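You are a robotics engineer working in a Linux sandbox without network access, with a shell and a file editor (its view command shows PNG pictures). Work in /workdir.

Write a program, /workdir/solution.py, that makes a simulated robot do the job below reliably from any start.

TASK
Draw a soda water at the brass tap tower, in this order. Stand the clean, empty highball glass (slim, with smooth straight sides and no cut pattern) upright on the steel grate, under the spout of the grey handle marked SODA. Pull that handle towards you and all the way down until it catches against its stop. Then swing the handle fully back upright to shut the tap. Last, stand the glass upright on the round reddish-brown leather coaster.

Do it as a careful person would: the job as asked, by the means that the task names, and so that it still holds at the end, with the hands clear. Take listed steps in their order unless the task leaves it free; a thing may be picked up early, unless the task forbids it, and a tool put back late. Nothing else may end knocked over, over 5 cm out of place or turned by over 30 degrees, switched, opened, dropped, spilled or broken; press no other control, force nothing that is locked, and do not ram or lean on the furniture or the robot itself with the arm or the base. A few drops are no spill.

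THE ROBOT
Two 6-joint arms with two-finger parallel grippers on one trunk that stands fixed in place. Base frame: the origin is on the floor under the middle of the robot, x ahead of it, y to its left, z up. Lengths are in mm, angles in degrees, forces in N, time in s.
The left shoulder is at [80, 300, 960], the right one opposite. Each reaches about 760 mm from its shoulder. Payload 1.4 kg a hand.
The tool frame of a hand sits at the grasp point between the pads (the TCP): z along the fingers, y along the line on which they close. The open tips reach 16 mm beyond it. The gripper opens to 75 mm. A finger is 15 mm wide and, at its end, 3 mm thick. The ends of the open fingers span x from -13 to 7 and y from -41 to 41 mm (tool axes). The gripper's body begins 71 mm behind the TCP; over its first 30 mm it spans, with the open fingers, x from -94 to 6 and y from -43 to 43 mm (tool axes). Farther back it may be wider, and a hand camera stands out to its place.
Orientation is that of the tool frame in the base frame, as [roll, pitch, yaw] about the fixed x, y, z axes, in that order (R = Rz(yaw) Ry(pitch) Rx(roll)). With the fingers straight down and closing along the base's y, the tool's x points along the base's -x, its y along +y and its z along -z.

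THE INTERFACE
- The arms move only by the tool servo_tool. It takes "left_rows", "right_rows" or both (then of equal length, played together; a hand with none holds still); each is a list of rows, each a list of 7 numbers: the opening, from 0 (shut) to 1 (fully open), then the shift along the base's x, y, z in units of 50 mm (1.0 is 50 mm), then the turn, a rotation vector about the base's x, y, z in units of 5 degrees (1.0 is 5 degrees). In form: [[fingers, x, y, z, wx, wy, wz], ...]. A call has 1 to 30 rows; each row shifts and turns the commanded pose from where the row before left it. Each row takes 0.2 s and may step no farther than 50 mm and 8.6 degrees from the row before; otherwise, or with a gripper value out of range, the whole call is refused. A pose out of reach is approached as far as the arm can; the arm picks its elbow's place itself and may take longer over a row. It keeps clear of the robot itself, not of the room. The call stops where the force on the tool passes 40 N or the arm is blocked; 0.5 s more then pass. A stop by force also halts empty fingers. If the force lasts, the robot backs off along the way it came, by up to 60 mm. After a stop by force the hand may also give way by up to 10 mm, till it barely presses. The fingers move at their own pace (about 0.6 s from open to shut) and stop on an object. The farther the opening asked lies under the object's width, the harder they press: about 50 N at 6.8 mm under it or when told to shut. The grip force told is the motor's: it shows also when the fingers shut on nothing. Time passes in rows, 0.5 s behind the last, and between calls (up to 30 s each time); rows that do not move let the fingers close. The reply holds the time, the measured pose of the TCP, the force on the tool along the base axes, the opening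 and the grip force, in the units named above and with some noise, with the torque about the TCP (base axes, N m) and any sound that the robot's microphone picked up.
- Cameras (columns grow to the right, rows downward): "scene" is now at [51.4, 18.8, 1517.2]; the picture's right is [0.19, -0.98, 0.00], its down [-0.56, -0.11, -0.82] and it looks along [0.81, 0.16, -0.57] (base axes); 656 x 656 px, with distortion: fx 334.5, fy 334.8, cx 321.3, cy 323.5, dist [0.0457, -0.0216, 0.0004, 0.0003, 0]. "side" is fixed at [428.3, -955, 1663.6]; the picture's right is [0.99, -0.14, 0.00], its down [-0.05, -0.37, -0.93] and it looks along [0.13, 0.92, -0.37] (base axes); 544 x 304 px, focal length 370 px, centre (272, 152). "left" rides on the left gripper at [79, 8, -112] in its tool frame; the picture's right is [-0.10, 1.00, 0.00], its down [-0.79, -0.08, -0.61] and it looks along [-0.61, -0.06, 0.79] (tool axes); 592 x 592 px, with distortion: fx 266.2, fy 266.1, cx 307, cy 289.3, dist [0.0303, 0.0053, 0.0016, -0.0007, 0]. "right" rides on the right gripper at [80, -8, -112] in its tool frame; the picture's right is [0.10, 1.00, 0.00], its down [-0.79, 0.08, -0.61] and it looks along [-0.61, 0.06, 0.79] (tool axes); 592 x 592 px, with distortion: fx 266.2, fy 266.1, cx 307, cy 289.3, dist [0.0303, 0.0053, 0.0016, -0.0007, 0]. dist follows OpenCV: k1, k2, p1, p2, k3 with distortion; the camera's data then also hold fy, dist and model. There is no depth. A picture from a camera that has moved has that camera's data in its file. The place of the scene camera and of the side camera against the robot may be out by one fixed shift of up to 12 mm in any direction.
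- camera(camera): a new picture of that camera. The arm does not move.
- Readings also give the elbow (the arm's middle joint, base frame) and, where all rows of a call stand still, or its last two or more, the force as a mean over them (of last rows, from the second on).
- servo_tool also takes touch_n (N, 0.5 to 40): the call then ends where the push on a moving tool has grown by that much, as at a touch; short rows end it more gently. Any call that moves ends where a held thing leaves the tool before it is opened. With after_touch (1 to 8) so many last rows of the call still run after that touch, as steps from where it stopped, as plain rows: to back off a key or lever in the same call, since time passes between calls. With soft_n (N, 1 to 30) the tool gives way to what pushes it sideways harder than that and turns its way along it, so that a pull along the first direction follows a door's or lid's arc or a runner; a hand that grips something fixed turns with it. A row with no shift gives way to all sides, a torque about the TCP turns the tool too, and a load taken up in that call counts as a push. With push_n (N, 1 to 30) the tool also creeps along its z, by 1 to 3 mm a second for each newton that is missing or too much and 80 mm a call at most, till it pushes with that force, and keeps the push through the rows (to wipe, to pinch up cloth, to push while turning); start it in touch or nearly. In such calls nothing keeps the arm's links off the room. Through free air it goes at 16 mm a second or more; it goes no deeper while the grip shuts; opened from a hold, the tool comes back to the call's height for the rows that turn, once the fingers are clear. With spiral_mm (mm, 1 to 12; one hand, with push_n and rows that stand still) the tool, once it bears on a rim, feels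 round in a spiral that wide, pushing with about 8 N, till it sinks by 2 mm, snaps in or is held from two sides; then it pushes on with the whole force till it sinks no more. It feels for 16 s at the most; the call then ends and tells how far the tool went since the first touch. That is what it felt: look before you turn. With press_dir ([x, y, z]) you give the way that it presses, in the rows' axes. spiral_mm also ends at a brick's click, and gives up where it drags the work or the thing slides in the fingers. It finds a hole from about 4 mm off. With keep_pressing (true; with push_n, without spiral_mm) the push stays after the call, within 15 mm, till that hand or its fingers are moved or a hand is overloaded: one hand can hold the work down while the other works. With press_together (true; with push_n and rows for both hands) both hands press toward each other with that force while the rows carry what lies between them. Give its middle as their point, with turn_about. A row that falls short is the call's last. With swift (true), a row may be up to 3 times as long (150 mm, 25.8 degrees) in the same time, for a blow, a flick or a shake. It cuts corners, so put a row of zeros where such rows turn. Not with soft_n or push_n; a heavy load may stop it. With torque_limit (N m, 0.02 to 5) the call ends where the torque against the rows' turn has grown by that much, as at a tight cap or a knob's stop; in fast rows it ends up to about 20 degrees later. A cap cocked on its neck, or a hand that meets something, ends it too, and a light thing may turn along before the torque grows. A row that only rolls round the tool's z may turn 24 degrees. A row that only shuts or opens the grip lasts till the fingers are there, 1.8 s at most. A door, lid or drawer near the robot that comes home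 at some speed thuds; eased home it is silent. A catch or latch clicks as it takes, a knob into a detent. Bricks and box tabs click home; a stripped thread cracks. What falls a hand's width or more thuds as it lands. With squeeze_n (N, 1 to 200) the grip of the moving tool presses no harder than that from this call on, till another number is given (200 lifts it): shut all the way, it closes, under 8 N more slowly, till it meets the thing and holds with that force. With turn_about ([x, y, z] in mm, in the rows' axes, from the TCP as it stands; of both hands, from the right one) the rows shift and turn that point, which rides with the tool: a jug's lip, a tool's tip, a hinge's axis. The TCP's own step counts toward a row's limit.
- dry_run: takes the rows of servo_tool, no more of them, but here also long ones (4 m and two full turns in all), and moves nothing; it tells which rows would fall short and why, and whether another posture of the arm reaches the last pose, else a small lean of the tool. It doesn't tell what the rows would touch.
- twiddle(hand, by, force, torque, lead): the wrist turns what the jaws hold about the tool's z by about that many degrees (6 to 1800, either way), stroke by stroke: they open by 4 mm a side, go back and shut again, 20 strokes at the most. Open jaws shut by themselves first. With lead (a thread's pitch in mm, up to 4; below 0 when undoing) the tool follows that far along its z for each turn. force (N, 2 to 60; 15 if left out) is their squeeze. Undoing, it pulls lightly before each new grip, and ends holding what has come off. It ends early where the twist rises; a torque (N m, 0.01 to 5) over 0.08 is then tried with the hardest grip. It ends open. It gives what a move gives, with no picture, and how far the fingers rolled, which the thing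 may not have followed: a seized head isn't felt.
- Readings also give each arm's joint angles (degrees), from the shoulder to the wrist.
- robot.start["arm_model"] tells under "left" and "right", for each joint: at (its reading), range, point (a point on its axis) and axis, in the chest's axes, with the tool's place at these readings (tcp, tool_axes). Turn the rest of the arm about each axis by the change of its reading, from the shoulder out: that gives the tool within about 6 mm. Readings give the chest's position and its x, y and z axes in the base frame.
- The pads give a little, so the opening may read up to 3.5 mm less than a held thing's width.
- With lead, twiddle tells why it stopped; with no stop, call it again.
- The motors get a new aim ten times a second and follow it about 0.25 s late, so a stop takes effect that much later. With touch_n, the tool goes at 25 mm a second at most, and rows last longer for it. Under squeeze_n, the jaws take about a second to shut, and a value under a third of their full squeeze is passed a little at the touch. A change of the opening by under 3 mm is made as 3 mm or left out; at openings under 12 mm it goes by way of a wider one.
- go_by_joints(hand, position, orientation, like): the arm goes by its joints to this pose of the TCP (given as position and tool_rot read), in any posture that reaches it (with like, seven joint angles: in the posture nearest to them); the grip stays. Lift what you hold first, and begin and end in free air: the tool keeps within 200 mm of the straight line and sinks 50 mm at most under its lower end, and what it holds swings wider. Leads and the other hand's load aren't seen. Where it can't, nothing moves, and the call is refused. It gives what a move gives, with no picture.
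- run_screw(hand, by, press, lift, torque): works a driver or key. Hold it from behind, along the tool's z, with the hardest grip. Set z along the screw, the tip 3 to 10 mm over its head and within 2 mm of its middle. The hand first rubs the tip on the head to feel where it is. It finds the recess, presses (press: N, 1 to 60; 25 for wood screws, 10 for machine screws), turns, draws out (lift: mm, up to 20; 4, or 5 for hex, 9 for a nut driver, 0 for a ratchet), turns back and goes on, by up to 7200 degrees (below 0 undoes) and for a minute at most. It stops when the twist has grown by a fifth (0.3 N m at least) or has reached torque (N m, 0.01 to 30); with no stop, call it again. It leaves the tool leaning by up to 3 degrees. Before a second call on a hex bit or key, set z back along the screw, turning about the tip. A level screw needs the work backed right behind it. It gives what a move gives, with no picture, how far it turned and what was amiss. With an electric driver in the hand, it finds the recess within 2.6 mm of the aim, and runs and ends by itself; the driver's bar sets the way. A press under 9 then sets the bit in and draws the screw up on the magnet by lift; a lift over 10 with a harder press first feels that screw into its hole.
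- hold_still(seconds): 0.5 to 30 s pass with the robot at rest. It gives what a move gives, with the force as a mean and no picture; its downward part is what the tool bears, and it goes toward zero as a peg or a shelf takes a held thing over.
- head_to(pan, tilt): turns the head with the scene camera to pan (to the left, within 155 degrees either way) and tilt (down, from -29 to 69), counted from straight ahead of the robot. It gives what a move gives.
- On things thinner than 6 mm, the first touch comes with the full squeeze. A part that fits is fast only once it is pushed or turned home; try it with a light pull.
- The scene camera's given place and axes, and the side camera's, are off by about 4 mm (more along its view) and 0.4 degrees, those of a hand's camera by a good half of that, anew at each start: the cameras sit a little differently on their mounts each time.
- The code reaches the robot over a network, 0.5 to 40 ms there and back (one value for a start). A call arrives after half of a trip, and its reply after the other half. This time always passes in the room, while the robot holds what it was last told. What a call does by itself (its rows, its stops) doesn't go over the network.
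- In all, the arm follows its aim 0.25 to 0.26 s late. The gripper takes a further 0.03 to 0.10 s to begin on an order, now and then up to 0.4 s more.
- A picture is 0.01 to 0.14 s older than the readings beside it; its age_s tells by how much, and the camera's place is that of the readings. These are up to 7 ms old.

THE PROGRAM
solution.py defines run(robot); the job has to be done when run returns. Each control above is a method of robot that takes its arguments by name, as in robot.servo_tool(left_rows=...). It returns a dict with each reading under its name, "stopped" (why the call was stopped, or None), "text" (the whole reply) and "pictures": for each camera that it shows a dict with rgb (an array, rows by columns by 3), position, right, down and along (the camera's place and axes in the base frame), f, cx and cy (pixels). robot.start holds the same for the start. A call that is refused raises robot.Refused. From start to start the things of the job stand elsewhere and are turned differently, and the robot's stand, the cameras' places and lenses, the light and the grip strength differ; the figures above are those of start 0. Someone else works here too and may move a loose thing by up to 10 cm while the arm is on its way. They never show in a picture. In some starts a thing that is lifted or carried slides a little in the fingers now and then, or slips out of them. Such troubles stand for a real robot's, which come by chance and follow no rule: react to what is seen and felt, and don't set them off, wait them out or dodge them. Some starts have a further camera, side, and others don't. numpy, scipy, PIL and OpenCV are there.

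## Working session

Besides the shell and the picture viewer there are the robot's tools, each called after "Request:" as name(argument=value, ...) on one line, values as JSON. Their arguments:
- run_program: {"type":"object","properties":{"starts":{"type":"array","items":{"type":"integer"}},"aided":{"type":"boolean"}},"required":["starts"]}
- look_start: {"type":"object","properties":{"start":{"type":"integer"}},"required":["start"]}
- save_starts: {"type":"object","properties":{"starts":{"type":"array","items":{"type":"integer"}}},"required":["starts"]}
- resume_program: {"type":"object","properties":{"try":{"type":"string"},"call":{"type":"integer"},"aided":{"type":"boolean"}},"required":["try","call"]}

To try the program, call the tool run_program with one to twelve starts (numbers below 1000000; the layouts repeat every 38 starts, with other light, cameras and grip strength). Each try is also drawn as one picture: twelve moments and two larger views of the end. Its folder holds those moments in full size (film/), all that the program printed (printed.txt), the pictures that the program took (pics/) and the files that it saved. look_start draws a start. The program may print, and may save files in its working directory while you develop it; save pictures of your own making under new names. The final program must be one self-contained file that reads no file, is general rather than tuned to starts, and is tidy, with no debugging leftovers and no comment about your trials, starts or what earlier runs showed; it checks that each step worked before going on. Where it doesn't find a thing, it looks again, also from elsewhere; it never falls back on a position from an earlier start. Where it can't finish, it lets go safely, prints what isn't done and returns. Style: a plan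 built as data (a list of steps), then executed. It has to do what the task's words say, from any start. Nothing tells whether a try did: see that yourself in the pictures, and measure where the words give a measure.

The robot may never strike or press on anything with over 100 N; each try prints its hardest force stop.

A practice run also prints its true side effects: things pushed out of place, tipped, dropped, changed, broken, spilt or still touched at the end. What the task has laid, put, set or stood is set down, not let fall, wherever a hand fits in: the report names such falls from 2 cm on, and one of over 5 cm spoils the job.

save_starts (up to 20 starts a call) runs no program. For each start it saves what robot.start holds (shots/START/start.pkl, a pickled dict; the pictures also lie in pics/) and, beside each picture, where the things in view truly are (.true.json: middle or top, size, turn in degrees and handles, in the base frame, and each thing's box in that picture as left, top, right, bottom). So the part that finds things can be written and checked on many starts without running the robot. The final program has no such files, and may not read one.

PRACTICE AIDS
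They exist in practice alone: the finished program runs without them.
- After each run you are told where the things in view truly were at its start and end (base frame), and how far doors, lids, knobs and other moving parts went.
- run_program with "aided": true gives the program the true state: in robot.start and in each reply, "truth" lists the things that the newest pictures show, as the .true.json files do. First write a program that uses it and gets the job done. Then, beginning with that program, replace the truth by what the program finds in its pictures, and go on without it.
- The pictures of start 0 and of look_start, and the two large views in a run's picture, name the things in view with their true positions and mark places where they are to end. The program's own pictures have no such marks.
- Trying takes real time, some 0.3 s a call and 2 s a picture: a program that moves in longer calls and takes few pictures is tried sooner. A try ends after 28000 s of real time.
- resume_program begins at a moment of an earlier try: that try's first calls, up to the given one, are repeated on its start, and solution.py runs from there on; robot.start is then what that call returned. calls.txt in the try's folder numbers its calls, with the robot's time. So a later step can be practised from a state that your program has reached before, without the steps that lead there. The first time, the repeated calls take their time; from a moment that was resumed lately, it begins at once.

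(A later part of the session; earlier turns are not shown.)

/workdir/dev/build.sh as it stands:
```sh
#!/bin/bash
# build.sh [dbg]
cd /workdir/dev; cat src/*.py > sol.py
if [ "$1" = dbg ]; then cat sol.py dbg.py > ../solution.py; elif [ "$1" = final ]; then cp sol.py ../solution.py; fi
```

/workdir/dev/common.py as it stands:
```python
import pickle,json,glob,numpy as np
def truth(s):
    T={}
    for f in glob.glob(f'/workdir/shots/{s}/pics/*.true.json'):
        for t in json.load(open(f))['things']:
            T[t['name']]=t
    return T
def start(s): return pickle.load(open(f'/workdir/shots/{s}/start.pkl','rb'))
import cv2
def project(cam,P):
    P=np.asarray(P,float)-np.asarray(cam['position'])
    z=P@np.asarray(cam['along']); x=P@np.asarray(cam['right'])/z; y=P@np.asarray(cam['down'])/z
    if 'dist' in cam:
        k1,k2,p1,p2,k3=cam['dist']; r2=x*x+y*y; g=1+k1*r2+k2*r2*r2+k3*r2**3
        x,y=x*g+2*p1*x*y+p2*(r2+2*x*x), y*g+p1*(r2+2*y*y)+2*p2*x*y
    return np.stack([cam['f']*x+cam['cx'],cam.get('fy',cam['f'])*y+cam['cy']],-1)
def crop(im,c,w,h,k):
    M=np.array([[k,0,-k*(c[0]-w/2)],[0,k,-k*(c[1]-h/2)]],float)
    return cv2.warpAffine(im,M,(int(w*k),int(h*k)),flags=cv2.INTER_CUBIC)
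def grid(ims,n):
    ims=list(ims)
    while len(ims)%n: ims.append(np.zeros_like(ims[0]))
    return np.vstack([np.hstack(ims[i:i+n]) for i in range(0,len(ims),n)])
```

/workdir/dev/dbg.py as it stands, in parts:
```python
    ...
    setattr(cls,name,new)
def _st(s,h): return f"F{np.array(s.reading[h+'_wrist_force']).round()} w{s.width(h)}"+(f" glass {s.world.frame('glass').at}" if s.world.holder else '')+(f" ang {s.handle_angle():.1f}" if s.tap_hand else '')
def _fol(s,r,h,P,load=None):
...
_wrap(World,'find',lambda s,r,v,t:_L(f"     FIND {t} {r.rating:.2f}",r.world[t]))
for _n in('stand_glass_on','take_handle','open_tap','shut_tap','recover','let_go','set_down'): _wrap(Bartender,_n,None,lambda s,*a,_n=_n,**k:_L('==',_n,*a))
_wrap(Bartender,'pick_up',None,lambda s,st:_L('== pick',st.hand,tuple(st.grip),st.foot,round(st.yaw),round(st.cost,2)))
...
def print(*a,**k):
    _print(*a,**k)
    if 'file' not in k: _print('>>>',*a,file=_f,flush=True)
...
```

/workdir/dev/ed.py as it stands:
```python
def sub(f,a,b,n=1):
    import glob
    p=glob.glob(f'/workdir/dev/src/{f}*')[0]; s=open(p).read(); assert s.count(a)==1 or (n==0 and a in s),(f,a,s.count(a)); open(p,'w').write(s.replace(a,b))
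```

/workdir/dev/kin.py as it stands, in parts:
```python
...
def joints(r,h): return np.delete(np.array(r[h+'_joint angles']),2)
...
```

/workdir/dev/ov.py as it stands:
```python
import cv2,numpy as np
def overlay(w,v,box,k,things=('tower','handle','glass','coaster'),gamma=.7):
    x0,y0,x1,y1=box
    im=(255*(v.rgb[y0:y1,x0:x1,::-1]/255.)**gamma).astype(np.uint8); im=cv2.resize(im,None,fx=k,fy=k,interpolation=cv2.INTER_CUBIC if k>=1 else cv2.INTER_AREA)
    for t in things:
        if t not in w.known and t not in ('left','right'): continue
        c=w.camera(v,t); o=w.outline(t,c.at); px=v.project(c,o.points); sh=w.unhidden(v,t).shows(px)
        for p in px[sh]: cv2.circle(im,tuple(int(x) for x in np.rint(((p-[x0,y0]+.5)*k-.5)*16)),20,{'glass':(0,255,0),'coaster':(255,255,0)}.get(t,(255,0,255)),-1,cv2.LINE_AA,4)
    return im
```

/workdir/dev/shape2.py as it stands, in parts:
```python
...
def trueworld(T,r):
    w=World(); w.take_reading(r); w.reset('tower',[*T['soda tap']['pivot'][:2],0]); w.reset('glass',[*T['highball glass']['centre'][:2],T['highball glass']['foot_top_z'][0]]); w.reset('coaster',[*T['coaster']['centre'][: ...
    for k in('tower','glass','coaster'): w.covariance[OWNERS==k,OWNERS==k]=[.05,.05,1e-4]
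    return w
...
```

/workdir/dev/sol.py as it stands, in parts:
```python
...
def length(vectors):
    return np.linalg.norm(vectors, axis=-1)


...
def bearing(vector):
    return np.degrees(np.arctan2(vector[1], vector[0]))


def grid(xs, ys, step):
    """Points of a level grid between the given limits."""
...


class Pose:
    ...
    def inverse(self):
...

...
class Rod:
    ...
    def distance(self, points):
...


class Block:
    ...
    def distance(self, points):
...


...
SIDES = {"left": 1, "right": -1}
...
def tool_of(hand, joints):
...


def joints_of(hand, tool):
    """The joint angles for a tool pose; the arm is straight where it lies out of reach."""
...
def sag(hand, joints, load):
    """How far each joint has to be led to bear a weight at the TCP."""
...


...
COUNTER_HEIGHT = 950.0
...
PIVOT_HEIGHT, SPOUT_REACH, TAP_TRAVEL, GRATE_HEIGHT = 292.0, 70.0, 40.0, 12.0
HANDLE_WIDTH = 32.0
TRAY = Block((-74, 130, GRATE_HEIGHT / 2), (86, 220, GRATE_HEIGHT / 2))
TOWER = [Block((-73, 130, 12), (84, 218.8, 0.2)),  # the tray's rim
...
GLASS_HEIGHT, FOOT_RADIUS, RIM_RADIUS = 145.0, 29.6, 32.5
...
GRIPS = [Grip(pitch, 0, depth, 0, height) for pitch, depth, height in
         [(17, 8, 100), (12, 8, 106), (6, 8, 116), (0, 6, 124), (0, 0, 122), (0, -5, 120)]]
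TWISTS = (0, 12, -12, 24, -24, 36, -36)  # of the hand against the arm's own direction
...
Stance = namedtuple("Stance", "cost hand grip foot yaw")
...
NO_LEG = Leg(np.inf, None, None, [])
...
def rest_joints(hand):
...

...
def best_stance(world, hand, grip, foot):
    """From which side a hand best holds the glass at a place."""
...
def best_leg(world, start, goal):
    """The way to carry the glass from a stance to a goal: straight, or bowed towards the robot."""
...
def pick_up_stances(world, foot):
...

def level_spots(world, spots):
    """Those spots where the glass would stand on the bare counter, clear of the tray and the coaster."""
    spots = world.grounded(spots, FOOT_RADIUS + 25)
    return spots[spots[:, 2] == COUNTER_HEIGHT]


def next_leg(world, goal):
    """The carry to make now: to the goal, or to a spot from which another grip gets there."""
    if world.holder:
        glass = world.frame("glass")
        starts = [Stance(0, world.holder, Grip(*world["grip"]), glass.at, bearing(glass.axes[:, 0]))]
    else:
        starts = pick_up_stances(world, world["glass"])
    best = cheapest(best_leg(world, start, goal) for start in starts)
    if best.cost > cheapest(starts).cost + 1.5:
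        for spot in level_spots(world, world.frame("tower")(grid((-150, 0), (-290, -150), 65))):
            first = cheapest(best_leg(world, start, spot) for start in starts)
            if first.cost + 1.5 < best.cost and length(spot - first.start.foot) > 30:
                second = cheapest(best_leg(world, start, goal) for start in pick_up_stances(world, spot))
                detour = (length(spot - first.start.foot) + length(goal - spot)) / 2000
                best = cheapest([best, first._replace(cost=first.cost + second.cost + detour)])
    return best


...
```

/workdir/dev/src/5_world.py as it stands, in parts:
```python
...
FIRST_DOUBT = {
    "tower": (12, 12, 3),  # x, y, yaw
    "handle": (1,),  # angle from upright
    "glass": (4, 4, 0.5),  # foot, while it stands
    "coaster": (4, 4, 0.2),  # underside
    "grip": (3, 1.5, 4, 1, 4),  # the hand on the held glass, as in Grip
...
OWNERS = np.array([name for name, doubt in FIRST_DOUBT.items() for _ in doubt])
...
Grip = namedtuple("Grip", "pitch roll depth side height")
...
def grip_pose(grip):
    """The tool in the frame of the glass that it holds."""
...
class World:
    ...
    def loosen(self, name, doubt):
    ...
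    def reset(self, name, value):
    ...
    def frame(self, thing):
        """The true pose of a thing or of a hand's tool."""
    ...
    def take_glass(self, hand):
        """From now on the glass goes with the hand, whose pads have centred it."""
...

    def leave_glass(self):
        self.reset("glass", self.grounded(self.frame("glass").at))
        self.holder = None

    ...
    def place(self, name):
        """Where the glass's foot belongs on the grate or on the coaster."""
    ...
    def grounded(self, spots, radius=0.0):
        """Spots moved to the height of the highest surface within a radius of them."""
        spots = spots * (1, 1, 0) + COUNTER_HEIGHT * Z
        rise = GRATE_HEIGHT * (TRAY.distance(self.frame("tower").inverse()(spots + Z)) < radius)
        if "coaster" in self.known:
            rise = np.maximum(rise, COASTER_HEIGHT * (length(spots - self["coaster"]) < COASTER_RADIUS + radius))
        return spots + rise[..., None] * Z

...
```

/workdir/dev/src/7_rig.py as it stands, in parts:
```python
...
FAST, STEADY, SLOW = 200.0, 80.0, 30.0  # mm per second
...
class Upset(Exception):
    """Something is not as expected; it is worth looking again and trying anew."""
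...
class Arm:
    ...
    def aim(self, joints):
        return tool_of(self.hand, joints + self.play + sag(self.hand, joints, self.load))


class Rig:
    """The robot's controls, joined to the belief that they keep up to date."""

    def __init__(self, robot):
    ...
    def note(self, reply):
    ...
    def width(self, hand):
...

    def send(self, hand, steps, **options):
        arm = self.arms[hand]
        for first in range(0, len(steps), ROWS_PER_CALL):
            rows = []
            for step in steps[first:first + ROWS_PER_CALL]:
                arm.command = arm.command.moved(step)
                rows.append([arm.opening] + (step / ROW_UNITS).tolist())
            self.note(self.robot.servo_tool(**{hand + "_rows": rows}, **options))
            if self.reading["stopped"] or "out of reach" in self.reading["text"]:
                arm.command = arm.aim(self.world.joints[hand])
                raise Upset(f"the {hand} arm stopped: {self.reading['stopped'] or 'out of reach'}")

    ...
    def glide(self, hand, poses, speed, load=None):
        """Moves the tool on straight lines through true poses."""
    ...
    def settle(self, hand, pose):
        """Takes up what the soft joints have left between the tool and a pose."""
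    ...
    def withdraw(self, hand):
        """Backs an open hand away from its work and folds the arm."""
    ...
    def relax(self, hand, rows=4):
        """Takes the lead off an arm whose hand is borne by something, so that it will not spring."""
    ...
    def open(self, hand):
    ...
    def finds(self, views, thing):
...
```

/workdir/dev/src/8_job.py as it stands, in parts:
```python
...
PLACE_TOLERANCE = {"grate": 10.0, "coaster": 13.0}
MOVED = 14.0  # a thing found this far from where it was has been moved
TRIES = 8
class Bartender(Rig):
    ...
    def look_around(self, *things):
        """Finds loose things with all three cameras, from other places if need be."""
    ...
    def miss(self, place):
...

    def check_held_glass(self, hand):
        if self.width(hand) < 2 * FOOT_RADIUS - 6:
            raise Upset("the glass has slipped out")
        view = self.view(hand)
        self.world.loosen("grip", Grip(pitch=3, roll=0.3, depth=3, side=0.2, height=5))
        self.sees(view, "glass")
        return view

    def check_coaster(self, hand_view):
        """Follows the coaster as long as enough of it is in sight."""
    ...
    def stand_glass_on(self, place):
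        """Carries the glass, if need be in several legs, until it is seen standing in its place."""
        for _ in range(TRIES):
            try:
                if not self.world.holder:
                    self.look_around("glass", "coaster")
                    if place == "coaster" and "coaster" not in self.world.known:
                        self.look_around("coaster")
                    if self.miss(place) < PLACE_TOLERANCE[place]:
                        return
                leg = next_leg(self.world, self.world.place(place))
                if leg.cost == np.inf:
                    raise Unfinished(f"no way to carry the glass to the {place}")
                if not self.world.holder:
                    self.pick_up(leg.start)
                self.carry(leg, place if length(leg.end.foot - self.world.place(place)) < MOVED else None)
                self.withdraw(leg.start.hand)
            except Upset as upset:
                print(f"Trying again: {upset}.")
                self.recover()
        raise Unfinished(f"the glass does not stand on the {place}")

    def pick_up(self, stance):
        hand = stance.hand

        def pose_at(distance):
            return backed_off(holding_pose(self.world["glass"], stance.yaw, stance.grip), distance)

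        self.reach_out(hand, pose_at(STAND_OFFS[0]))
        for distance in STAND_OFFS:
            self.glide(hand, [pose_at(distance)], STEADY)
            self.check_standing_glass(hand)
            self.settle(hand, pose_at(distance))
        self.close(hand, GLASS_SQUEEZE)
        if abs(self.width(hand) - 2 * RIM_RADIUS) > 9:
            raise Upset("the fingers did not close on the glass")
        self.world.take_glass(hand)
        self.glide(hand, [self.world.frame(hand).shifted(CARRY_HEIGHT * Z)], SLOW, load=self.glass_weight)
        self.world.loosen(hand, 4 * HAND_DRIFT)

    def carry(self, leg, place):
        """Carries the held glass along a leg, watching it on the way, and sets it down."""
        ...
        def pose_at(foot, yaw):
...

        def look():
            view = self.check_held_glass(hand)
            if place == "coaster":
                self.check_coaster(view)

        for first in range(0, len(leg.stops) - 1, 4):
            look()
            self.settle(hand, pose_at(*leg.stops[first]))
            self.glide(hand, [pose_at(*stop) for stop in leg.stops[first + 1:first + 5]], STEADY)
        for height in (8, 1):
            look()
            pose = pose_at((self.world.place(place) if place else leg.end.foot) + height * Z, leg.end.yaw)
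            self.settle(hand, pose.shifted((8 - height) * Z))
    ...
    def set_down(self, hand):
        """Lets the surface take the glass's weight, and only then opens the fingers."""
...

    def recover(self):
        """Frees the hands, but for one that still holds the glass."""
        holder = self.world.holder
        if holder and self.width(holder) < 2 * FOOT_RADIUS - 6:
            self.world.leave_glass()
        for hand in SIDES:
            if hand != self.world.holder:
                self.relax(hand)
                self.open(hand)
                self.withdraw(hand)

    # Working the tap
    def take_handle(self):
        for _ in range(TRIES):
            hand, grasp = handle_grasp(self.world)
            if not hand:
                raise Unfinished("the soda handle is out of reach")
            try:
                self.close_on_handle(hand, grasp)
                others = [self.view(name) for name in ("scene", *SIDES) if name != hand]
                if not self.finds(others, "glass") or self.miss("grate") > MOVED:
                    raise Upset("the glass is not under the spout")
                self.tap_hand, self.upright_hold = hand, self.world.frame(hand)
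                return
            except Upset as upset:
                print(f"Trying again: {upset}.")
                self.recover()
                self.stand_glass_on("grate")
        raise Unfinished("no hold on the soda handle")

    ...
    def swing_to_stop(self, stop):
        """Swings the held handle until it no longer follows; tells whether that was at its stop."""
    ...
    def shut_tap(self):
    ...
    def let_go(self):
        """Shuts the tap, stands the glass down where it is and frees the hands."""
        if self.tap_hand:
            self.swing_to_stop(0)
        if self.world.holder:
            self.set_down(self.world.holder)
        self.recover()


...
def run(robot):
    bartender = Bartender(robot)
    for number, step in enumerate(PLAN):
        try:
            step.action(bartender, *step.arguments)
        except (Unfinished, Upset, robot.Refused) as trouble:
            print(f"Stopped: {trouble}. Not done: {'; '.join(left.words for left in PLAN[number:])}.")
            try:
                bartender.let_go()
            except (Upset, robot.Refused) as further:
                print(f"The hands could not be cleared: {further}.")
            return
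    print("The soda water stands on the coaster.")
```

```bash
cd /workdir/dev; cp -r src /tmp/src_012; cat > /tmp/e1.py <<'EOF'
import sys; sys.path.insert(0,'/workdir/dev')
from ed import sub
sub('3','TRAY = Block((-74, 130, GRATE_HEIGHT / 2), (86, 220, GRATE_HEIGHT / 2))','TRAY = Block((-74, 130, GRATE_HEIGHT - 100), (86, 220, 100))')
sub('5','TRAY.distance(self.frame("tower").inverse()(spots + Z)) < radius','TRAY.distance(self.frame("tower").inverse()(spots + TRAY.centre * Z)) < radius')
sub('5','''    def leave_glass(self):
''','''    def ground_glass(self):
        """The held glass has slid down until it stands on what is below it."""
        foot = self.frame("glass").at
        self.mean[OWNERS == "grip"] += Grip(0, 0, 0, 0, (foot - self.grounded(foot, FOOT_RADIUS))[2])
        self.loosen("grip", FIRST_DOUBT["grip"])

    def leave_glass(self):
''')
sub('6','[(17, 8, 100), (12, 8, 106), (6, 8, 116), (0, 6, 124), (0, 0, 122), (0, -5, 120)]]','[(22, 7, 84), (17, 8, 92), (12, 8, 104), (6, 8, 116), (0, 6, 124), (0, 0, 122), (0, -5, 120)]]')
sub('6','''def level_spots(world, spots):
    """Those spots where the glass would stand on the bare counter, clear of the tray and the coaster."""
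    spots = world.grounded(spots, FOOT_RADIUS + 25)
    return spots[spots[:, 2] == COUNTER_HEIGHT]
''','''def level_spots(world, spots, margin):
    """Those spots where the glass would stand level, even if it missed them by a margin."""
    highest, lowest = world.grounded(spots, FOOT_RADIUS + margin), world.grounded(spots, -10 - margin)
    return lowest[lowest[:, 2] == highest[:, 2]]


def leg_aside(world):
    """The shortest carry that brings the held glass to a level spot."""
    glass = world.frame("glass")
    start = Stance(0, world.holder, Grip(*world["grip"]), glass.at, bearing(glass.axes[:, 0]))
    spots = level_spots(world, glass.at + grid((-90, 91), (-90, 91), 15), 15)
    legs = (best_leg(world, start, spot) for spot in spots[np.argsort(length(spots - glass.at))])
    return next((leg for leg in legs if leg.cost < np.inf), NO_LEG)
''')
sub('6','''    if world.holder:
        glass = world.frame("glass")
        starts = [Stance(0, world.holder, Grip(*world["grip"]), glass.at, bearing(glass.axes[:, 0]))]
    else:
        starts = pick_up_stances(world, world["glass"])
''','''    starts = pick_up_stances(world, world["glass"])
''')
sub('6','grid((-150, 0), (-290, -150), 65))):','grid((-150, 0), (-290, -150), 65)), 25):')
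sub('7','''        return tool_of(self.hand, joints + self.play + sag(self.hand, joints, self.load))
''','''        return tool_of(self.hand, joints + self.play + sag(self.hand, joints, self.load))

    def weighs(self, joints):
        """The weight at the TCP, told by how far the soft wrist hangs below its command."""
        return (joints_of(self.hand, self.command) - joints)[3] / sag(self.hand, joints, 1.0)[3]
''')
sub('7','''    def send(self, hand''','''    def weight(self, hand):
        return self.arms[hand].weighs(self.world.joints[hand])

    def send(self, hand''')
sub('7','''                arm.command = arm.aim(self.world.joints[hand])
                raise''','''                arm.command = arm.aim(self.world.joints[hand])
                raise''')
sub('8','''    def check_held_glass(self, hand):
        if self.width(hand) < 2 * FOOT_RADIUS - 6:
            raise Upset("the glass has slipped out")
        view = self.view(hand)
''','''    def grips_glass(self, hand):
        return abs(self.width(hand) - FOOT_RADIUS - RIM_RADIUS) < 8

    def bears_glass(self, hand):
        return self.grips_glass(hand) and self.weight(hand) > self.glass_weight / 2

    def check_held_glass(self, hand):
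        view = self.view(hand)
''')
sub('8','''                if not self.world.holder:
                    self.look_around("glass", "coaster")
                    if place == "coaster" and "coaster" not in self.world.known:
                        self.look_around("coaster")
                    if self.miss(place) < PLACE_TOLERANCE[place]:
                        return
''','''                self.clear_hands()
                self.look_around("glass", "coaster")
                if place == "coaster" and "coaster" not in self.world.known:
                    self.look_around("coaster")
                if self.miss(place) < PLACE_TOLERANCE[place]:
                    return
''')
sub('8','''                if not self.world.holder:
                    self.pick_up(leg.start)
''','''                self.pick_up(leg.start)
''')
sub('8','''                self.withdraw(leg.start.hand)
            except Upset as upset:
                print(f"Trying again: {upset}.")
                self.recover()
''','''            except Upset as upset:
                print(f"Trying again: {upset}.")
''')
sub('8','if abs(self.width(hand) - 2 * RIM_RADIUS) > 9:','if not self.grips_glass(hand):')
sub('8','''        def look():
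            view = self.check_held_glass(hand)
            if place == "coaster":
                self.check_coaster(view)

        for first in range(0, len(leg.stops) - 1, 4):
            look()
            self.settle(hand, pose_at(*leg.stops[first]))
            self.glide(hand, [pose_at(*stop) for stop in leg.stops[first + 1:first + 5]], STEADY)
        for height in (8, 1):
            look()
''','''        def check(by_sight=True):
            if not self.bears_glass(hand):
                raise Upset("the glass has slipped")
            if by_sight:
                view = self.check_held_glass(hand)
                if place == "coaster":
                    self.check_coaster(view)

        for number, stop in enumerate(leg.stops):
            check(by_sight=number % 3 == 0)
            self.glide(hand, [pose_at(*stop)], STEADY)
        for height in (8, 1):
            check()
''')
sub('8','''    def recover(self):
        """Frees the hands, but for one that still holds the glass."""
        holder = self.world.holder
        if holder and self.width(holder) < 2 * FOOT_RADIUS - 6:
            self.world.leave_glass()
        for hand in SIDES:
            if hand != self.world.holder:
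                self.relax(hand)
                self.open(hand)
                self.withdraw(hand)
''','''    def put_aside(self, hand):
        """Ends a carry that has gone wrong: leaves the glass standing on the nearest level spot."""
        self.note(self.robot.hold_still(seconds=0.5))
        if not self.grips_glass(hand):
            return self.world.leave_glass()
        if not self.bears_glass(hand):
            self.world.ground_glass()
            self.check_held_glass(hand)
            if len(level_spots(self.world, self.world.frame("glass").at[None], 5)):
                return self.set_down(hand)
            self.lift(hand)
        leg = leg_aside(self.world)
        return self.carry(leg, None) if leg.stops else self.set_down(hand)

    def clear_hands(self):
        if self.world.holder:
            self.put_aside(self.world.holder)
        for hand in SIDES:
            if not self.arms[hand].opening:
                self.relax(hand)
                self.open(hand)
            if np.abs(self.world.joints[hand] - rest_joints(hand)).max() > 5:
                self.withdraw(hand)
''')
sub('8','''        self.world.take_glass(hand)
        self.glide''','''        self.world.take_glass(hand)
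        self.lift(hand)

    def lift(self, hand):
        self.glide''')
sub('8','''        for _ in range(TRIES):
            hand, grasp = handle_grasp''','''        for tries in range(TRIES):
            hand, grasp = handle_grasp''')
sub('8','''                if not self.finds(others, "glass") or self.miss("grate") > MOVED:
                    raise Upset("the glass is not under the spout")
''','''                if not (self.finds(others, "glass") or tries) or self.miss("grate") > MOVED:
                    raise Upset("the glass is not seen under the spout")
''')
sub('8','''                self.recover()
                self.stand_glass_on("grate")''','''                self.stand_glass_on("grate")''')
sub('8','''        """Shuts the tap, stands the glass down where it is and frees the hands."""
        if self.tap_hand:
            self.swing_to_stop(0)
        if self.world.holder:
            self.set_down(self.world.holder)
        self.recover()
''','''        """Shuts the tap, stands the glass down where it is and frees the hands."""
        if self.tap_hand:
            self.shut_tap()
        if self.world.holder:
            self.set_down(self.world.holder)
        self.clear_hands()
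''')
sub('8','except (Upset, robot.Refused) as further:','except (Unfinished, Upset, robot.Refused) as further:')
s=open('/workdir/dev/dbg.py').read()
s=s.replace("'recover','let_go'","'put_aside','let_go'").replace('''f" glass {s.world.frame('glass').at}" if s.world.holder''','''f" glass {s.world.frame('glass').at} W{s.weight(h):.1f}" if s.world.holder''')
open('/workdir/dev/dbg.py','w').write(s)
EOF
python /tmp/e1.py && ./build.sh dbg && cat t_plan.py && (OMP_NUM_THREADS=1 python t_plan.py 0 > /tmp/p0 & OMP_NUM_THREADS=1 python t_plan.py 1 > /tmp/p1; wait; cat /tmp/p0 /tmp/p1 | sort -n | cut -c1-200)
```

```text
from shape2 import *
import time
for s in range(int(sys.argv[1]),38,2):
    T=truth(s); w=trueworld(T,start(s)); w.known|={'handle'}; o=[]; t0=time.time()
    for place in('grate','coaster'):
        for k in range(3):
            l=next_leg(w,w.place(place))
            if l.cost==np.inf: o.append('NONE'); w.reset('glass',w.place(place)); break
            tw=lambda x:round(x.yaw-bearing(x.foot-arm_root(x.hand)))
            o.append(f"{l.start.hand[0]}{GRIPS.index(l.start.grip)}({tw(l.start)},{tw(l.end)}) {l.cost:.1f}"); w.reset('glass',l.end.foot)
            if length(l.end.foot-w.place(place))<9: break
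            o.append(f"via {(l.end.foot-w.frame('tower').at)[:2]}")
        o.append('|')
    h,g=handle_grasp(w)
    print(s,w['tower'][:2],T['highball glass']['centre'][:2],w['coaster'][:2],*o,h,g and (g.at[2],round(np.degrees(np.arcsin(g.axes[2,2])))),round(time.time()-t0))
0 [630. 270.] [694.0, 139.0] [708. -89.] l0(12,0) 2.2 | l0(0,0) 3.7 via [ -85. -160.] r1(0,-12) 1.8 | left (np.float64(115.0), 12) 5
1 [630. 170.] [523.0, -56.0] [ 696. -107.] l1(0,0) 1.7 | r1(0,0) 1.7 | left (np.float64(105.0), 12) 1
2 [630. 170.] [511.0, -19.0] [ 592. -142.] l1(0,0) 1.7 | r1(0,0) 1.7 | left (np.float64(105.0), 12) 1
3 [630. 170.] [480.0, -50.0] [ 670. -205.] l0(0,0) 1.7 | r1(0,0) 1.7 | left (np.float64(105.0), 12) 1
4 [630. 170.] [718.0, 35.0] [ 668. -223.] l4(24,0) 3.2 | r1(0,-12) 1.9 | left (np.float64(105.0), 12) 1
5 [630. 170.] [674.0, 69.0] [ 684. -118.] r3(0,0) 2.3 | r1(0,0) 1.7 | left (np.float64(105.0), 12) 1
6 [580. 120.] [499.0, -155.0] [ 713. -149.] r1(0,0) 1.7 | r1(0,0) 1.7 | left (np.float64(115.0), 12) 1
7 [630. 120.] [655.0, -11.0] [ 671. -190.] r1(0,0) 1.7 | r1(0,0) 1.7 | left (np.float64(95.0), 12) 1
8 [580. 120.] [515.0, -34.0] [ 615. -152.] r1(0,0) 1.7 | r1(0,0) 1.7 | left (np.float64(115.0), 12) 1
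9 [580. 120.] [486.0, -63.0] [645. -78.] r1(0,0) 1.7 | r1(0,0) 1.7 | left (np.float64(115.0), 12) 1
10 [580. 120.] [490.0, -104.0] [ 644. -263.] r1(0,0) 1.7 | r1(0,0) 1.7 | left (np.float64(115.0), 12) 1
11 [630. 170.] [496.0, -52.0] [618. -24.] l0(0,0) 1.7 | r1(0,0) 1.7 | left (np.float64(105.0), 12) 1
12 [580. 120.] [659.0, -62.0] [ 504. -176.] r1(0,0) 1.7 | r1(0,0) 1.7 | left (np.float64(115.0), 12) 1
13 [630. 170.] [633.0, 1.0] [737. -22.] r1(0,0) 1.7 | r4(-24,0) 2.7 | left (np.float64(105.0), 12) 1
14 [630. 170.] [510.0, -86.0] [770. -61.] l1(0,0) 1.7 | r6(-24,0) 4.3 | left (np.float64(105.0), 12) 6
15 [630. 170.] [522.0, -49.0] [ 638. -190.] l1(0,0) 1.7 | r1(0,0) 1.7 | left (np.float64(105.0), 12) 1
16 [630. 120.] [615.0, -98.0] [ 509. -195.] r1(0,0) 1.7 | r1(0,0) 1.7 | left (np.float64(95.0), 12) 1
17 [580. 120.] [442.0, -51.0] [640. -18.] l1(0,0) 1.7 | r1(0,0) 1.7 | left (np.float64(115.0), 12) 1
18 [630. 270.] [478.0, 144.0] [593. -36.] l0(0,0) 1.6 | l0(0,0) 1.8 | left (np.float64(115.0), 12) 1
19 [580. 120.] [437.0, -41.0] [683. -77.] l1(0,0) 1.7 | r1(0,0) 1.7 | left (np.float64(115.0), 12) 1
20 [580. 120.] [436.0, -115.0] [ 712. -148.] l1(0,0) 1.7 | r1(0,0) 1.7 | left (np.float64(115.0), 12) 1
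21 [580. 120.] [426.0, -123.0] [ 664. -133.] l1(0,0) 1.7 | r1(0,0) 1.7 | left (np.float64(115.0), 12) 1
22 [630. 270.] [516.0, 34.0] [646. -47.] l0(0,0) 1.6 | l1(0,0) 1.9 | left (np.float64(115.0), 12) 1
23 [580. 120.] [636.0, -21.0] [ 532. -215.] r1(0,0) 1.7 | r1(0,0) 1.7 | left (np.float64(115.0), 12) 1
24 [630. 170.] [456.0, 40.0] [ 666. -182.] l0(0,0) 1.7 | r1(0,0) 1.7 | left (np.float64(105.0), 12) 1
25 [580. 320.] [532.0, 193.0] [597. -14.] l1(12,0) 1.8 | l0(0,0) 1.8 | left (np.float64(115.0), 6) 1
26 [630. 120.] [470.0, -101.0] [715. -10.] l0(0,0) 1.7 | r3(0,0) 2.2 | left (np.float64(95.0), 12) 1
27 [580. 120.] [564.0, -103.0] [ 551. -237.] r1(0,0) 1.7 | r1(0,0) 1.7 | left (np.float64(115.0), 12) 1
28 [630. 170.] [463.0, -62.0] [729.  37.] l0(0,0) 1.7 | l5(0,24) 3.3 | left (np.float64(105.0), 12) 6
29 [630. 170.] [633.0, 30.0] [ 650. -165.] r1(0,0) 1.7 | r1(0,0) 1.7 | left (np.float64(105.0), 12) 1
30 [580. 120.] [611.0, -43.0] [ 638. -183.] r1(0,0) 1.7 | r1(0,0) 1.7 | left (np.float64(115.0), 12) 1
31 [630. 120.] [672.0, -79.0] [ 541. -178.] r1(0,0) 1.7 | r1(0,0) 1.7 | left (np.float64(95.0), 12) 1
32 [580.  70.] [463.0, -123.0] [ 698. -111.] r1(0,0) 1.7 | r1(0,0) 1.8 | left (np.float64(105.0), 12) 1
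33 [580. 120.] [485.0, -146.0] [ 675. -150.] r1(0,0) 1.7 | r1(0,0) 1.7 | left (np.float64(115.0), 12) 1
34 [630. 170.] [713.0, 76.0] [686. -55.] l4(36,0) 3.5 | r1(0,0) 1.7 | left (np.float64(105.0), 12) 1
35 [630. 270.] [643.0, 142.0] [540. -86.] l0(12,0) 2.0 | l1(0,0) 1.7 | left (np.float64(115.0), 12) 0
36 [580. 120.] [444.0, -9.0] [710. -78.] l1(0,0) 1.7 | r1(0,0) 1.7 | left (np.float64(115.0), 12) 1
37 [630. 170.] [493.0, -74.0] [736. -44.] l1(0,0) 1.7 | r4(-24,0) 2.6 | left (np.float64(105.0), 12) 1
```

```bash
cd /workdir/dev; cat > /tmp/tg.py <<'EOF'
import sys; sys.path.insert(0,'/workdir/dev')
from shape2 import *
G=[(22,7,84),(22,7,78),(22,5,80),(20,7,82),(19,8,84),(18,8,86),(17,8,88),(17,8,92)]
print(G)
for s in (1,6,7,8,12,17,21,25,32):
    T=truth(s); w=trueworld(T,start(s)); w.known|={'handle'}; o=[]
    for place in('grate','coaster'):
        o.append([round(float(min(best_leg(w,best_stance(w,h,Grip(p,0,d,0,z),w['glass']),w.place(place)).cost for h in SIDES)),1) for p,d,z in G]); w.reset('glass',w.place(place))
    print(s,*o)
for p,d,z in G:
    g=grip_pose(Grip(p,0,d,0,z)); c=g(np.array([79.5,8,-112.])); 
    print((p,d,z),c.round(), 'foot angle from axis',np.degrees(np.arctan2(-c[2],-c[0]-28))-(37.6-p),'rim',np.degrees(np.arctan2(145-c[2],-c[0]-32))-(37.6-p))
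EOF
python /tmp/tg.py
```

```text
[(22, 7, 84), (22, 7, 78), (22, 5, 80), (20, 7, 82), (19, 8, 84), (18, 8, 86), (17, 8, 88), (17, 8, 92)]
1 [0.4, 0.2, 0.2, 0.1, 0.1, 0.1, 0.1, 0.0] [inf, inf, inf, 0.7, 0.4, 0.2, 0.1, 0.0]
6 [0.4, 0.0, 0.0, 0.0, 0.0, 0.1, 0.2, 0.0] [0.4, 0.0, 0.0, 0.0, 0.0, 0.0, 0.1, 0.0]
7 [0.3, 0.0, 0.0, 0.0, 0.0, 0.1, 0.1, 0.0] [0.3, 0.0, 0.0, 0.0, 0.0, 0.0, 0.0, 0.0]
8 [0.4, 0.0, 0.0, 0.0, 0.0, 0.1, 0.2, 0.0] [0.4, 0.0, 0.0, 0.0, 0.0, 0.0, 0.1, 0.0]
12 [0.4, 0.0, 0.0, 0.0, 0.0, 0.1, 0.2, 0.0] [0.4, 0.0, 0.0, 0.0, 0.0, 0.0, 0.1, 0.0]
17 [0.3, 0.0, 0.0, 0.0, 0.0, 0.1, 0.1, 0.0] [0.5, 0.1, 0.0, 0.0, 0.0, 0.0, 0.1, 0.0]
21 [0.4, 0.0, 0.0, 0.0, 0.0, 0.0, 0.1, 0.0] [0.4, 0.0, 0.0, 0.0, 0.0, 0.0, 0.1, 0.0]
25 [0.3, 0.3, 0.3, 0.2, 0.2, 0.2, 0.2, 0.1] [0.3, 0.2, 0.2, 0.2, 0.2, 0.2, 0.2, 0.2]
32 [0.3, 0.0, 0.0, 0.0, 0.0, 0.1, 0.1, 0.0] [0.5, 0.2, 0.2, 0.2, 0.2, 0.2, 0.0, 0.1]
(22, 7, 84) [-127.    8.   52.] foot angle from axis -43.51140604456843 rim 28.828031120869696
(22, 7, 78) [-127.    8.   46.] foot angle from axis -40.72148865963973 rim 30.62327982988468
(22, 5, 80) [-129.    8.   48.] foot angle from axis -41.21528423947508 rim 29.43832796794141
(20, 7, 82) [-125.    8.   46.] foot angle from axis -42.67986552250114 rim 29.17121694962131
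(19, 8, 84) [-124.    8.   45.] foot angle from axis -43.909560100982716 rim 28.769744824974097
(18, 8, 86) [-123.    8.   45.] foot angle from axis -44.9267632871894 rim 28.0708601497536
(17, 8, 88) [-122.    8.   45.] foot angle from axis -45.9597879793333 rim 27.382136710843284
(17, 8, 92) [-122.    8.   49.] foot angle from axis -47.910500634879526 rim 26.220187026718364
```

```bash
cd /workdir/dev; python -c "
from ed import sub
sub('6','(22, 7, 84)','(20, 7, 82)')" && ./build.sh dbg
```

```text
(no output)
```

Request:
run_program(starts=[49,73,47,87,100,101], aided=true)

```text
start 49: the program ran to its end; ended at 187 s after 135 calls; force stops 0; side effects: none; picture: runs/013_start49/film.png
truly, at the start (base frame, mm): highball glass middle [496.0, -52.0, 1023.0], turned 155.0 degrees; soda tap stand top [560.0, 170.0, 962.0], turned -90.0 degrees; soda tap middle [630.0, 170.0, 1324.0], turned to 0.0 degrees (shut 0.0, open 40.0); coaster middle [618.0, -24.0, 952.0], turned -112.0 degrees; glass washer power switch middle [395.0, -500.0, 854.0], turned to 36.0 degrees (shut 0.0, open 36.0); napkin bundle middle [568.0, -587.0, 1040.0], turned 70.0 degrees; soda bottle middle [220.0, 620.0, 900.0], turned 90.0 degrees; rinser star middle [510.0, 630.0, 975.0], slid to -0.0 (shut 0.0, open 8.0); water glass middle [600.0, -599.0, 1003.0], turned 90.0 degrees; whisky bottle middle [540.0, -754.0, 1077.0], turned 78.0 degrees; tonic tap middle [630.0, 300.0, 1324.0], turned to 0.0 degrees (shut 0.0, open 40.0); glass washer wash key middle [404.0, -830.0, 855.0], slid to -0.0 (shut 0.0, open 3.0)
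truly, at the end (base frame, mm): highball glass middle [621.0, -25.0, 1026.0], turned 159.0 degrees; soda tap stand top [560.0, 170.0, 962.0], turned -90.0 degrees; soda tap middle [630.0, 170.0, 1324.0], turned to -0.0 degrees (shut 0.0, open 40.0); coaster middle [618.0, -24.0, 952.0], turned -112.0 degrees; tonic tap middle [630.0, 300.0, 1324.0], turned to 0.0 degrees (shut 0.0, open 40.0); pale ale tap middle [630.0, 430.0, 1324.0], turned to 0.0 degrees (shut 0.0, open 40.0); glass washer power switch middle [395.0, -500.0, 854.0], turned to 36.0 degrees (shut 0.0, open 36.0); napkin bundle middle [568.0, -587.0, 1040.0], turned 70.0 degrees; rinser star middle [510.0, 630.0, 975.0], slid to -0.0 (shut 0.0, open 8.0); soda bottle middle [220.0, 620.0, 900.0], turned 90.0 degrees; used shot glass middle [684.0, -344.0, 980.0], turned 127.0 degrees
truly, parts that move: soda tap turns from 0 (shut) to 40 (open) degrees: 0 at the start, 0 to 40 on the way, -0 at the end; glass washer power switch turns from 0 (shut) to 36 (open) degrees: 36 at the start, 36 to 36 on the way, 36 at the end; rinser star slides from 0 (shut) to 8 (open) mm: -0 at the start, -0 to -0 on the way, -0 at the end; tonic tap turns from 0 (shut) to 40 (open) degrees: 0 at the start, 0 to 0 on the way, 0 at the end; glass washer wash key slides from 0 (shut) to 3 (open) mm: -0 at the start, -0 to -0 on the way, -0 at the end; pale ale tap turns from 0 (shut) to 40 (open) degrees: 0 at the start, 0 to 0 on the way, 0 at the end
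The soda water stands on the coaster.

start 73: the program ran to its end; ended at 193 s after 144 calls; force stops 0; side effects: none; picture: runs/013_start73/film.png
truly, at the start (base frame, mm): highball glass middle [643.0, 142.0, 1023.0], turned 158.0 degrees; soda tap stand top [560.0, 270.0, 962.0], turned -90.0 degrees; soda tap middle [630.0, 270.0, 1324.0], turned to 0.0 degrees (shut 0.0, open 40.0); coaster middle [540.0, -86.0, 952.0], turned 161.0 degrees; glass washer power switch middle [395.0, -400.0, 854.0], turned to 36.0 degrees (shut 0.0, open 36.0); napkin bundle middle [568.0, -487.0, 1040.0], turned 70.0 degrees; whisky bottle middle [540.0, -654.0, 1077.0], turned 78.0 degrees; glass washer wash key middle [404.0, -730.0, 855.0], slid to -0.0 (shut 0.0, open 3.0); water glass middle [600.0, -499.0, 1003.0], turned 90.0 degrees; bottle cap middle [540.0, -654.0, 1197.0], turned 78.0 degrees; tab marker middle [445.0, -798.0, 970.0], turned 90.0 degrees; glass washer drain key middle [404.0, -810.0, 855.0], slid to -0.0 (shut 0.0, open 3.0); whisky bottle middle [547.0, -755.0, 1076.0], turned 80.0 degrees; tonic tap middle [630.0, 400.0, 1324.0], turned to 0.0 degrees (shut 0.0, open 40.0)
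truly, at the end (base frame, mm): highball glass middle [536.0, -84.0, 1026.0], turned 122.0 degrees; soda tap stand top [560.0, 270.0, 962.0], turned -90.0 degrees; soda tap middle [630.0, 270.0, 1324.0], turned to 0.0 degrees (shut 0.0, open 40.0); coaster middle [540.0, -86.0, 952.0], turned 161.0 degrees; napkin bundle middle [568.0, -487.0, 1040.0], turned 70.0 degrees; glass washer power switch middle [395.0, -400.0, 854.0], turned to 36.0 degrees (shut 0.0, open 36.0); tonic tap middle [630.0, 400.0, 1324.0], turned to 0.0 degrees (shut 0.0, open 40.0); water glass middle [600.0, -499.0, 1003.0], turned 90.0 degrees; bottle cap middle [540.0, -654.0, 1197.0], turned 78.0 degrees; pale ale tap middle [630.0, 530.0, 1324.0], turned to 0.0 degrees (shut 0.0, open 40.0); used shot glass middle [684.0, -244.0, 980.0], turned 127.0 degrees; used rocks glass middle [696.0, -311.0, 994.0], turned 114.0 degrees; whisky bottle middle [540.0, -654.0, 1077.0], turned 78.0 degrees
truly, parts that move: soda tap turns from 0 (shut) to 40 (open) degrees: 0 at the start, 0 to 40 on the way, 0 at the end; glass washer power switch turns from 0 (shut) to 36 (open) degrees: 36 at the start, 36 to 36 on the way, 36 at the end; glass washer wash key slides from 0 (shut) to 3 (open) mm: -0 at the start, -0 to -0 on the way, -0 at the end; glass washer drain key slides from 0 (shut) to 3 (open) mm: -0 at the start, -0 to -0 on the way, -0 at the end; tonic tap turns from 0 (shut) to 40 (open) degrees: 0 at the start, 0 to 0 on the way, 0 at the end; pale ale tap turns from 0 (shut) to 40 (open) degrees: 0 at the start, 0 to 0 on the way, 0 at the end
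The soda water stands on the coaster.

start 47: the program ran to its end; ended at 192 s after 136 calls; force stops 0; side effects: none; picture: runs/013_start47/film.png
truly, at the start (base frame, mm): highball glass middle [486.0, -63.0, 1023.0], turned 92.0 degrees; soda tap stand top [510.0, 120.0, 962.0], turned -90.0 degrees; soda tap middle [580.0, 120.0, 1324.0], turned to 0.0 degrees (shut 0.0, open 40.0); coaster middle [645.0, -78.0, 952.0], turned -45.0 degrees; glass washer power switch middle [345.0, -550.0, 854.0], turned to 36.0 degrees (shut 0.0, open 36.0); rinser star middle [460.0, 580.0, 975.0], slid to -0.0 (shut 0.0, open 8.0); napkin bundle middle [518.0, -637.0, 1040.0], turned 70.0 degrees; soda bottle middle [170.0, 570.0, 900.0], turned 90.0 degrees; water glass middle [550.0, -649.0, 1003.0], turned 90.0 degrees; tonic tap middle [580.0, 250.0, 1324.0], turned to 0.0 degrees (shut 0.0, open 40.0); used shot glass middle [634.0, -394.0, 980.0], turned 127.0 degrees; pale ale tap middle [580.0, 380.0, 1324.0], turned to 0.0 degrees (shut 0.0, open 40.0); used rocks glass middle [646.0, -461.0, 994.0], turned 114.0 degrees; whisky bottle middle [490.0, -804.0, 1077.0], turned 78.0 degrees
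truly, at the end (base frame, mm): highball glass middle [647.0, -78.0, 1026.0], turned 83.0 degrees; soda tap stand top [510.0, 120.0, 962.0], turned -90.0 degrees; soda tap middle [580.0, 120.0, 1324.0], turned to 0.0 degrees (shut 0.0, open 40.0); coaster middle [645.0, -78.0, 952.0], turned -45.0 degrees; tonic tap middle [580.0, 250.0, 1324.0], turned to 0.0 degrees (shut 0.0, open 40.0); pale ale tap middle [580.0, 380.0, 1324.0], turned to 0.0 degrees (shut 0.0, open 40.0); rinser star middle [460.0, 580.0, 975.0], slid to -0.0 (shut 0.0, open 8.0); used shot glass middle [634.0, -394.0, 980.0], turned 127.0 degrees; napkin bundle middle [518.0, -637.0, 1040.0], turned 70.0 degrees; used rocks glass middle [646.0, -461.0, 994.0], turned 114.0 degrees; soda bottle middle [170.0, 570.0, 900.0], turned 90.0 degrees
truly, parts that move: soda tap turns from 0 (shut) to 40 (open) degrees: 0 at the start, 0 to 40 on the way, 0 at the end; glass washer power switch turns from 0 (shut) to 36 (open) degrees: 36 at the start, 36 to 36 on the way, 36 at the end; rinser star slides from 0 (shut) to 8 (open) mm: -0 at the start, -0 to -0 on the way, -0 at the end; tonic tap turns from 0 (shut) to 40 (open) degrees: 0 at the start, 0 to 0 on the way, 0 at the end; pale ale tap turns from 0 (shut) to 40 (open) degrees: 0 at the start, 0 to 0 on the way, 0 at the end
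The soda water stands on the coaster.

start 87: the program ran to its end; ended at 229 s after 166 calls; force stops 0; side effects: none; picture: runs/013_start87/film.png
truly, at the start (base frame, mm): highball glass middle [496.0, -52.0, 1023.0], turned 155.0 degrees; soda tap stand top [560.0, 170.0, 962.0], turned -90.0 degrees; soda tap middle [630.0, 170.0, 1324.0], turned to 0.0 degrees (shut 0.0, open 40.0); coaster middle [618.0, -24.0, 952.0], turned -112.0 degrees; glass washer power switch middle [395.0, -500.0, 854.0], turned to 36.0 degrees (shut 0.0, open 36.0); napkin bundle middle [568.0, -587.0, 1040.0], turned 70.0 degrees; soda bottle middle [220.0, 620.0, 900.0], turned 90.0 degrees; rinser star middle [510.0, 630.0, 975.0], slid to -0.0 (shut 0.0, open 8.0); water glass middle [600.0, -599.0, 1003.0], turned 90.0 degrees; whisky bottle middle [540.0, -754.0, 1077.0], turned 78.0 degrees; tonic tap middle [630.0, 300.0, 1324.0], turned to 0.0 degrees (shut 0.0, open 40.0); glass washer wash key middle [404.0, -830.0, 855.0], slid to -0.0 (shut 0.0, open 3.0)
truly, at the end (base frame, mm): highball glass middle [632.0, -33.0, 1026.0], turned 166.0 degrees; soda tap stand top [560.0, 170.0, 962.0], turned -90.0 degrees; soda tap middle [630.0, 170.0, 1324.0], turned to 0.0 degrees (shut 0.0, open 40.0); coaster middle [618.0, -24.0, 952.0], turned -112.0 degrees; tonic tap middle [630.0, 300.0, 1324.0], turned to 0.0 degrees (shut 0.0, open 40.0); pale ale tap middle [630.0, 430.0, 1324.0], turned to 0.0 degrees (shut 0.0, open 40.0); glass washer power switch middle [395.0, -500.0, 854.0], turned to 36.0 degrees (shut 0.0, open 36.0); napkin bundle middle [568.0, -587.0, 1040.0], turned 70.0 degrees; used shot glass middle [684.0, -344.0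, 980.0], turned 127.0 degrees; soda bottle middle [220.0, 620.0, 900.0], turned 90.0 degrees
truly, parts that move: soda tap turns from 0 (shut) to 40 (open) degrees: 0 at the start, 0 to 40 on the way, 0 at the end; glass washer power switch turns from 0 (shut) to 36 (open) degrees: 36 at the start, 36 to 36 on the way, 36 at the end; rinser star slides from 0 (shut) to 8 (open) mm: -0 at the start, -0 to -0 on the way, -0 at the end; tonic tap turns from 0 (shut) to 40 (open) degrees: 0 at the start, 0 to 0 on the way, 0 at the end; glass washer wash key slides from 0 (shut) to 3 (open) mm: -0 at the start, -0 to -0 on the way, -0 at the end; pale ale tap turns from 0 (shut) to 40 (open) degrees: 0 at the start, 0 to 0 on the way, 0 at the end
The soda water stands on the coaster.

start 100: the program ran to its end; ended at 196 s after 141 calls; force stops 0; side effects: none; picture: runs/013_start100/film.png
truly, at the start (base frame, mm): highball glass middle [456.0, 40.0, 1023.0], turned 13.0 degrees; soda tap stand top [560.0, 170.0, 962.0], turned -90.0 degrees; soda tap middle [630.0, 170.0, 1324.0], turned to 0.0 degrees (shut 0.0, open 40.0); coaster middle [666.0, -182.0, 952.0], turned -166.0 degrees; glass washer power switch middle [395.0, -500.0, 854.0], turned to 36.0 degrees (shut 0.0, open 36.0); napkin bundle middle [568.0, -587.0, 1040.0], turned 70.0 degrees; soda bottle middle [220.0, 620.0, 900.0], turned 90.0 degrees; water glass middle [600.0, -599.0, 1003.0], turned 90.0 degrees; rinser star middle [510.0, 630.0, 975.0], slid to -0.0 (shut 0.0, open 8.0); whisky bottle middle [540.0, -754.0, 1077.0], turned 78.0 degrees; tonic tap middle [630.0, 300.0, 1324.0], turned to 0.0 degrees (shut 0.0, open 40.0); glass washer wash key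 middle [404.0, -830.0, 855.0], slid to -0.0 (shut 0.0, open 3.0)
truly, at the end (base frame, mm): highball glass middle [670.0, -179.0, 1026.0], turned 0.0 degrees; soda tap stand top [560.0, 170.0, 962.0], turned -90.0 degrees; soda tap middle [630.0, 170.0, 1324.0], turned to -0.0 degrees (shut 0.0, open 40.0); coaster middle [666.0, -182.0, 952.0], turned -166.0 degrees; tonic tap middle [630.0, 300.0, 1324.0], turned to 0.0 degrees (shut 0.0, open 40.0); glass washer power switch middle [395.0, -500.0, 854.0], turned to 36.0 degrees (shut 0.0, open 36.0); pale ale tap middle [630.0, 430.0, 1324.0], turned to 0.0 degrees (shut 0.0, open 40.0); napkin bundle middle [568.0, -587.0, 1040.0], turned 70.0 degrees; used shot glass middle [684.0, -344.0, 980.0], turned 127.0 degrees; rinser star middle [510.0, 630.0, 975.0], slid to -0.0 (shut 0.0, open 8.0); soda bottle middle [220.0, 620.0, 900.0], turned 90.0 degrees; used rocks glass middle [696.0, -411.0, 994.0], turned 114.0 degrees; water glass middle [600.0, -599.0, 1003.0], turned 90.0 degrees
truly, parts that move: soda tap turns from 0 (shut) to 40 (open) degrees: 0 at the start, 0 to 40 on the way, -0 at the end; glass washer power switch turns from 0 (shut) to 36 (open) degrees: 36 at the start, 36 to 36 on the way, 36 at the end; rinser star slides from 0 (shut) to 8 (open) mm: -0 at the start, -0 to -0 on the way, -0 at the end; tonic tap turns from 0 (shut) to 40 (open) degrees: 0 at the start, 0 to 0 on the way, 0 at the end; glass washer wash key slides from 0 (shut) to 3 (open) mm: -0 at the start, -0 to -0 on the way, -0 at the end; pale ale tap turns from 0 (shut) to 40 (open) degrees: 0 at the start, 0 to 0 on the way, 0 at the end
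The soda water stands on the coaster.

start 101: the program ran to its end; ended at 300 s after 206 calls; force stops 0; side effects: none; picture: runs/013_start101/film.png
truly, at the start (base frame, mm): highball glass middle [532.0, 193.0, 1023.0], turned 73.0 degrees; soda tap stand top [510.0, 320.0, 962.0], turned -90.0 degrees; soda tap middle [580.0, 320.0, 1324.0], turned to 0.0 degrees (shut 0.0, open 40.0); coaster middle [597.0, -14.0, 952.0], turned 115.0 degrees; glass washer power switch middle [345.0, -350.0, 854.0], turned to 36.0 degrees (shut 0.0, open 36.0); napkin bundle middle [518.0, -437.0, 1040.0], turned 70.0 degrees; whisky bottle middle [490.0, -604.0, 1077.0], turned 78.0 degrees; glass washer wash key middle [354.0, -680.0, 855.0], slid to -0.0 (shut 0.0, open 3.0); water glass middle [550.0, -449.0, 1003.0], turned 90.0 degrees; tab marker middle [395.0, -748.0, 970.0], turned 90.0 degrees; bottle cap middle [490.0, -604.0, 1197.0], turned 78.0 degrees; whisky bottle middle [497.0, -705.0, 1076.0], turned 80.0 degrees; star pick middle [385.0, -794.0, 1010.0], turned 90.0 degrees; glass washer drain key middle [354.0, -760.0, 855.0], slid to -0.0 (shut 0.0, open 3.0); shot glass middle [385.0, -813.0, 980.0], turned 90.0 degrees; bottle cap middle [497.0, -705.0, 1184.0], turned 80.0 degrees
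truly, at the end (base frame, mm): highball glass middle [596.0, -15.0, 1026.0], turned 34.0 degrees; soda tap stand top [510.0, 320.0, 962.0], turned -90.0 degrees; soda tap middle [580.0, 320.0, 1324.0], turned to 0.0 degrees (shut 0.0, open 40.0); coaster middle [597.0, -14.0, 952.0], turned 115.0 degrees; napkin bundle middle [518.0, -437.0, 1040.0], turned 70.0 degrees; glass washer power switch middle [345.0, -350.0, 854.0], turned to 36.0 degrees (shut 0.0, open 36.0); water glass middle [550.0, -449.0, 1003.0], turned 90.0 degrees; tonic tap middle [580.0, 450.0, 1324.0], turned to 0.0 degrees (shut 0.0, open 40.0); bottle cap middle [490.0, -604.0, 1197.0], turned 78.0 degrees; whisky bottle middle [490.0, -604.0, 1077.0], turned 78.0 degrees; used rocks glass middle [646.0, -261.0, 994.0], turned 114.0 degrees; used shot glass middle [634.0, -194.0, 980.0], turned 127.0 degrees; used straw middle [682.0, -459.0, 1075.0], turned 90.0 degrees; pale ale tap middle [580.0, 580.0, 1324.0], turned to 0.0 degrees (shut 0.0, open 40.0); bottle cap middle [497.0, -705.0, 1184.0], turned 80.0 degrees
truly, parts that move: soda tap turns from 0 (shut) to 40 (open) degrees: 0 at the start, 0 to 40 on the way, 0 at the end; glass washer power switch turns from 0 (shut) to 36 (open) degrees: 36 at the start, 36 to 36 on the way, 36 at the end; glass washer wash key slides from 0 (shut) to 3 (open) mm: -0 at the start, -0 to -0 on the way, -0 at the end; glass washer drain key slides from 0 (shut) to 3 (open) mm: -0 at the start, -0 to -0 on the way, -0 at the end; tonic tap turns from 0 (shut) to 40 (open) degrees: 0 at the start, 0 to 0 on the way, 0 at the end; pale ale tap turns from 0 (shut) to 40 (open) degrees: 0 at the start, 0 to 0 on the way, 0 at the end
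Trying again: the glass has slipped.
Trying again: the glass has slipped.
Trying again: the glass has slipped.
The soda water stands on the coaster.
```

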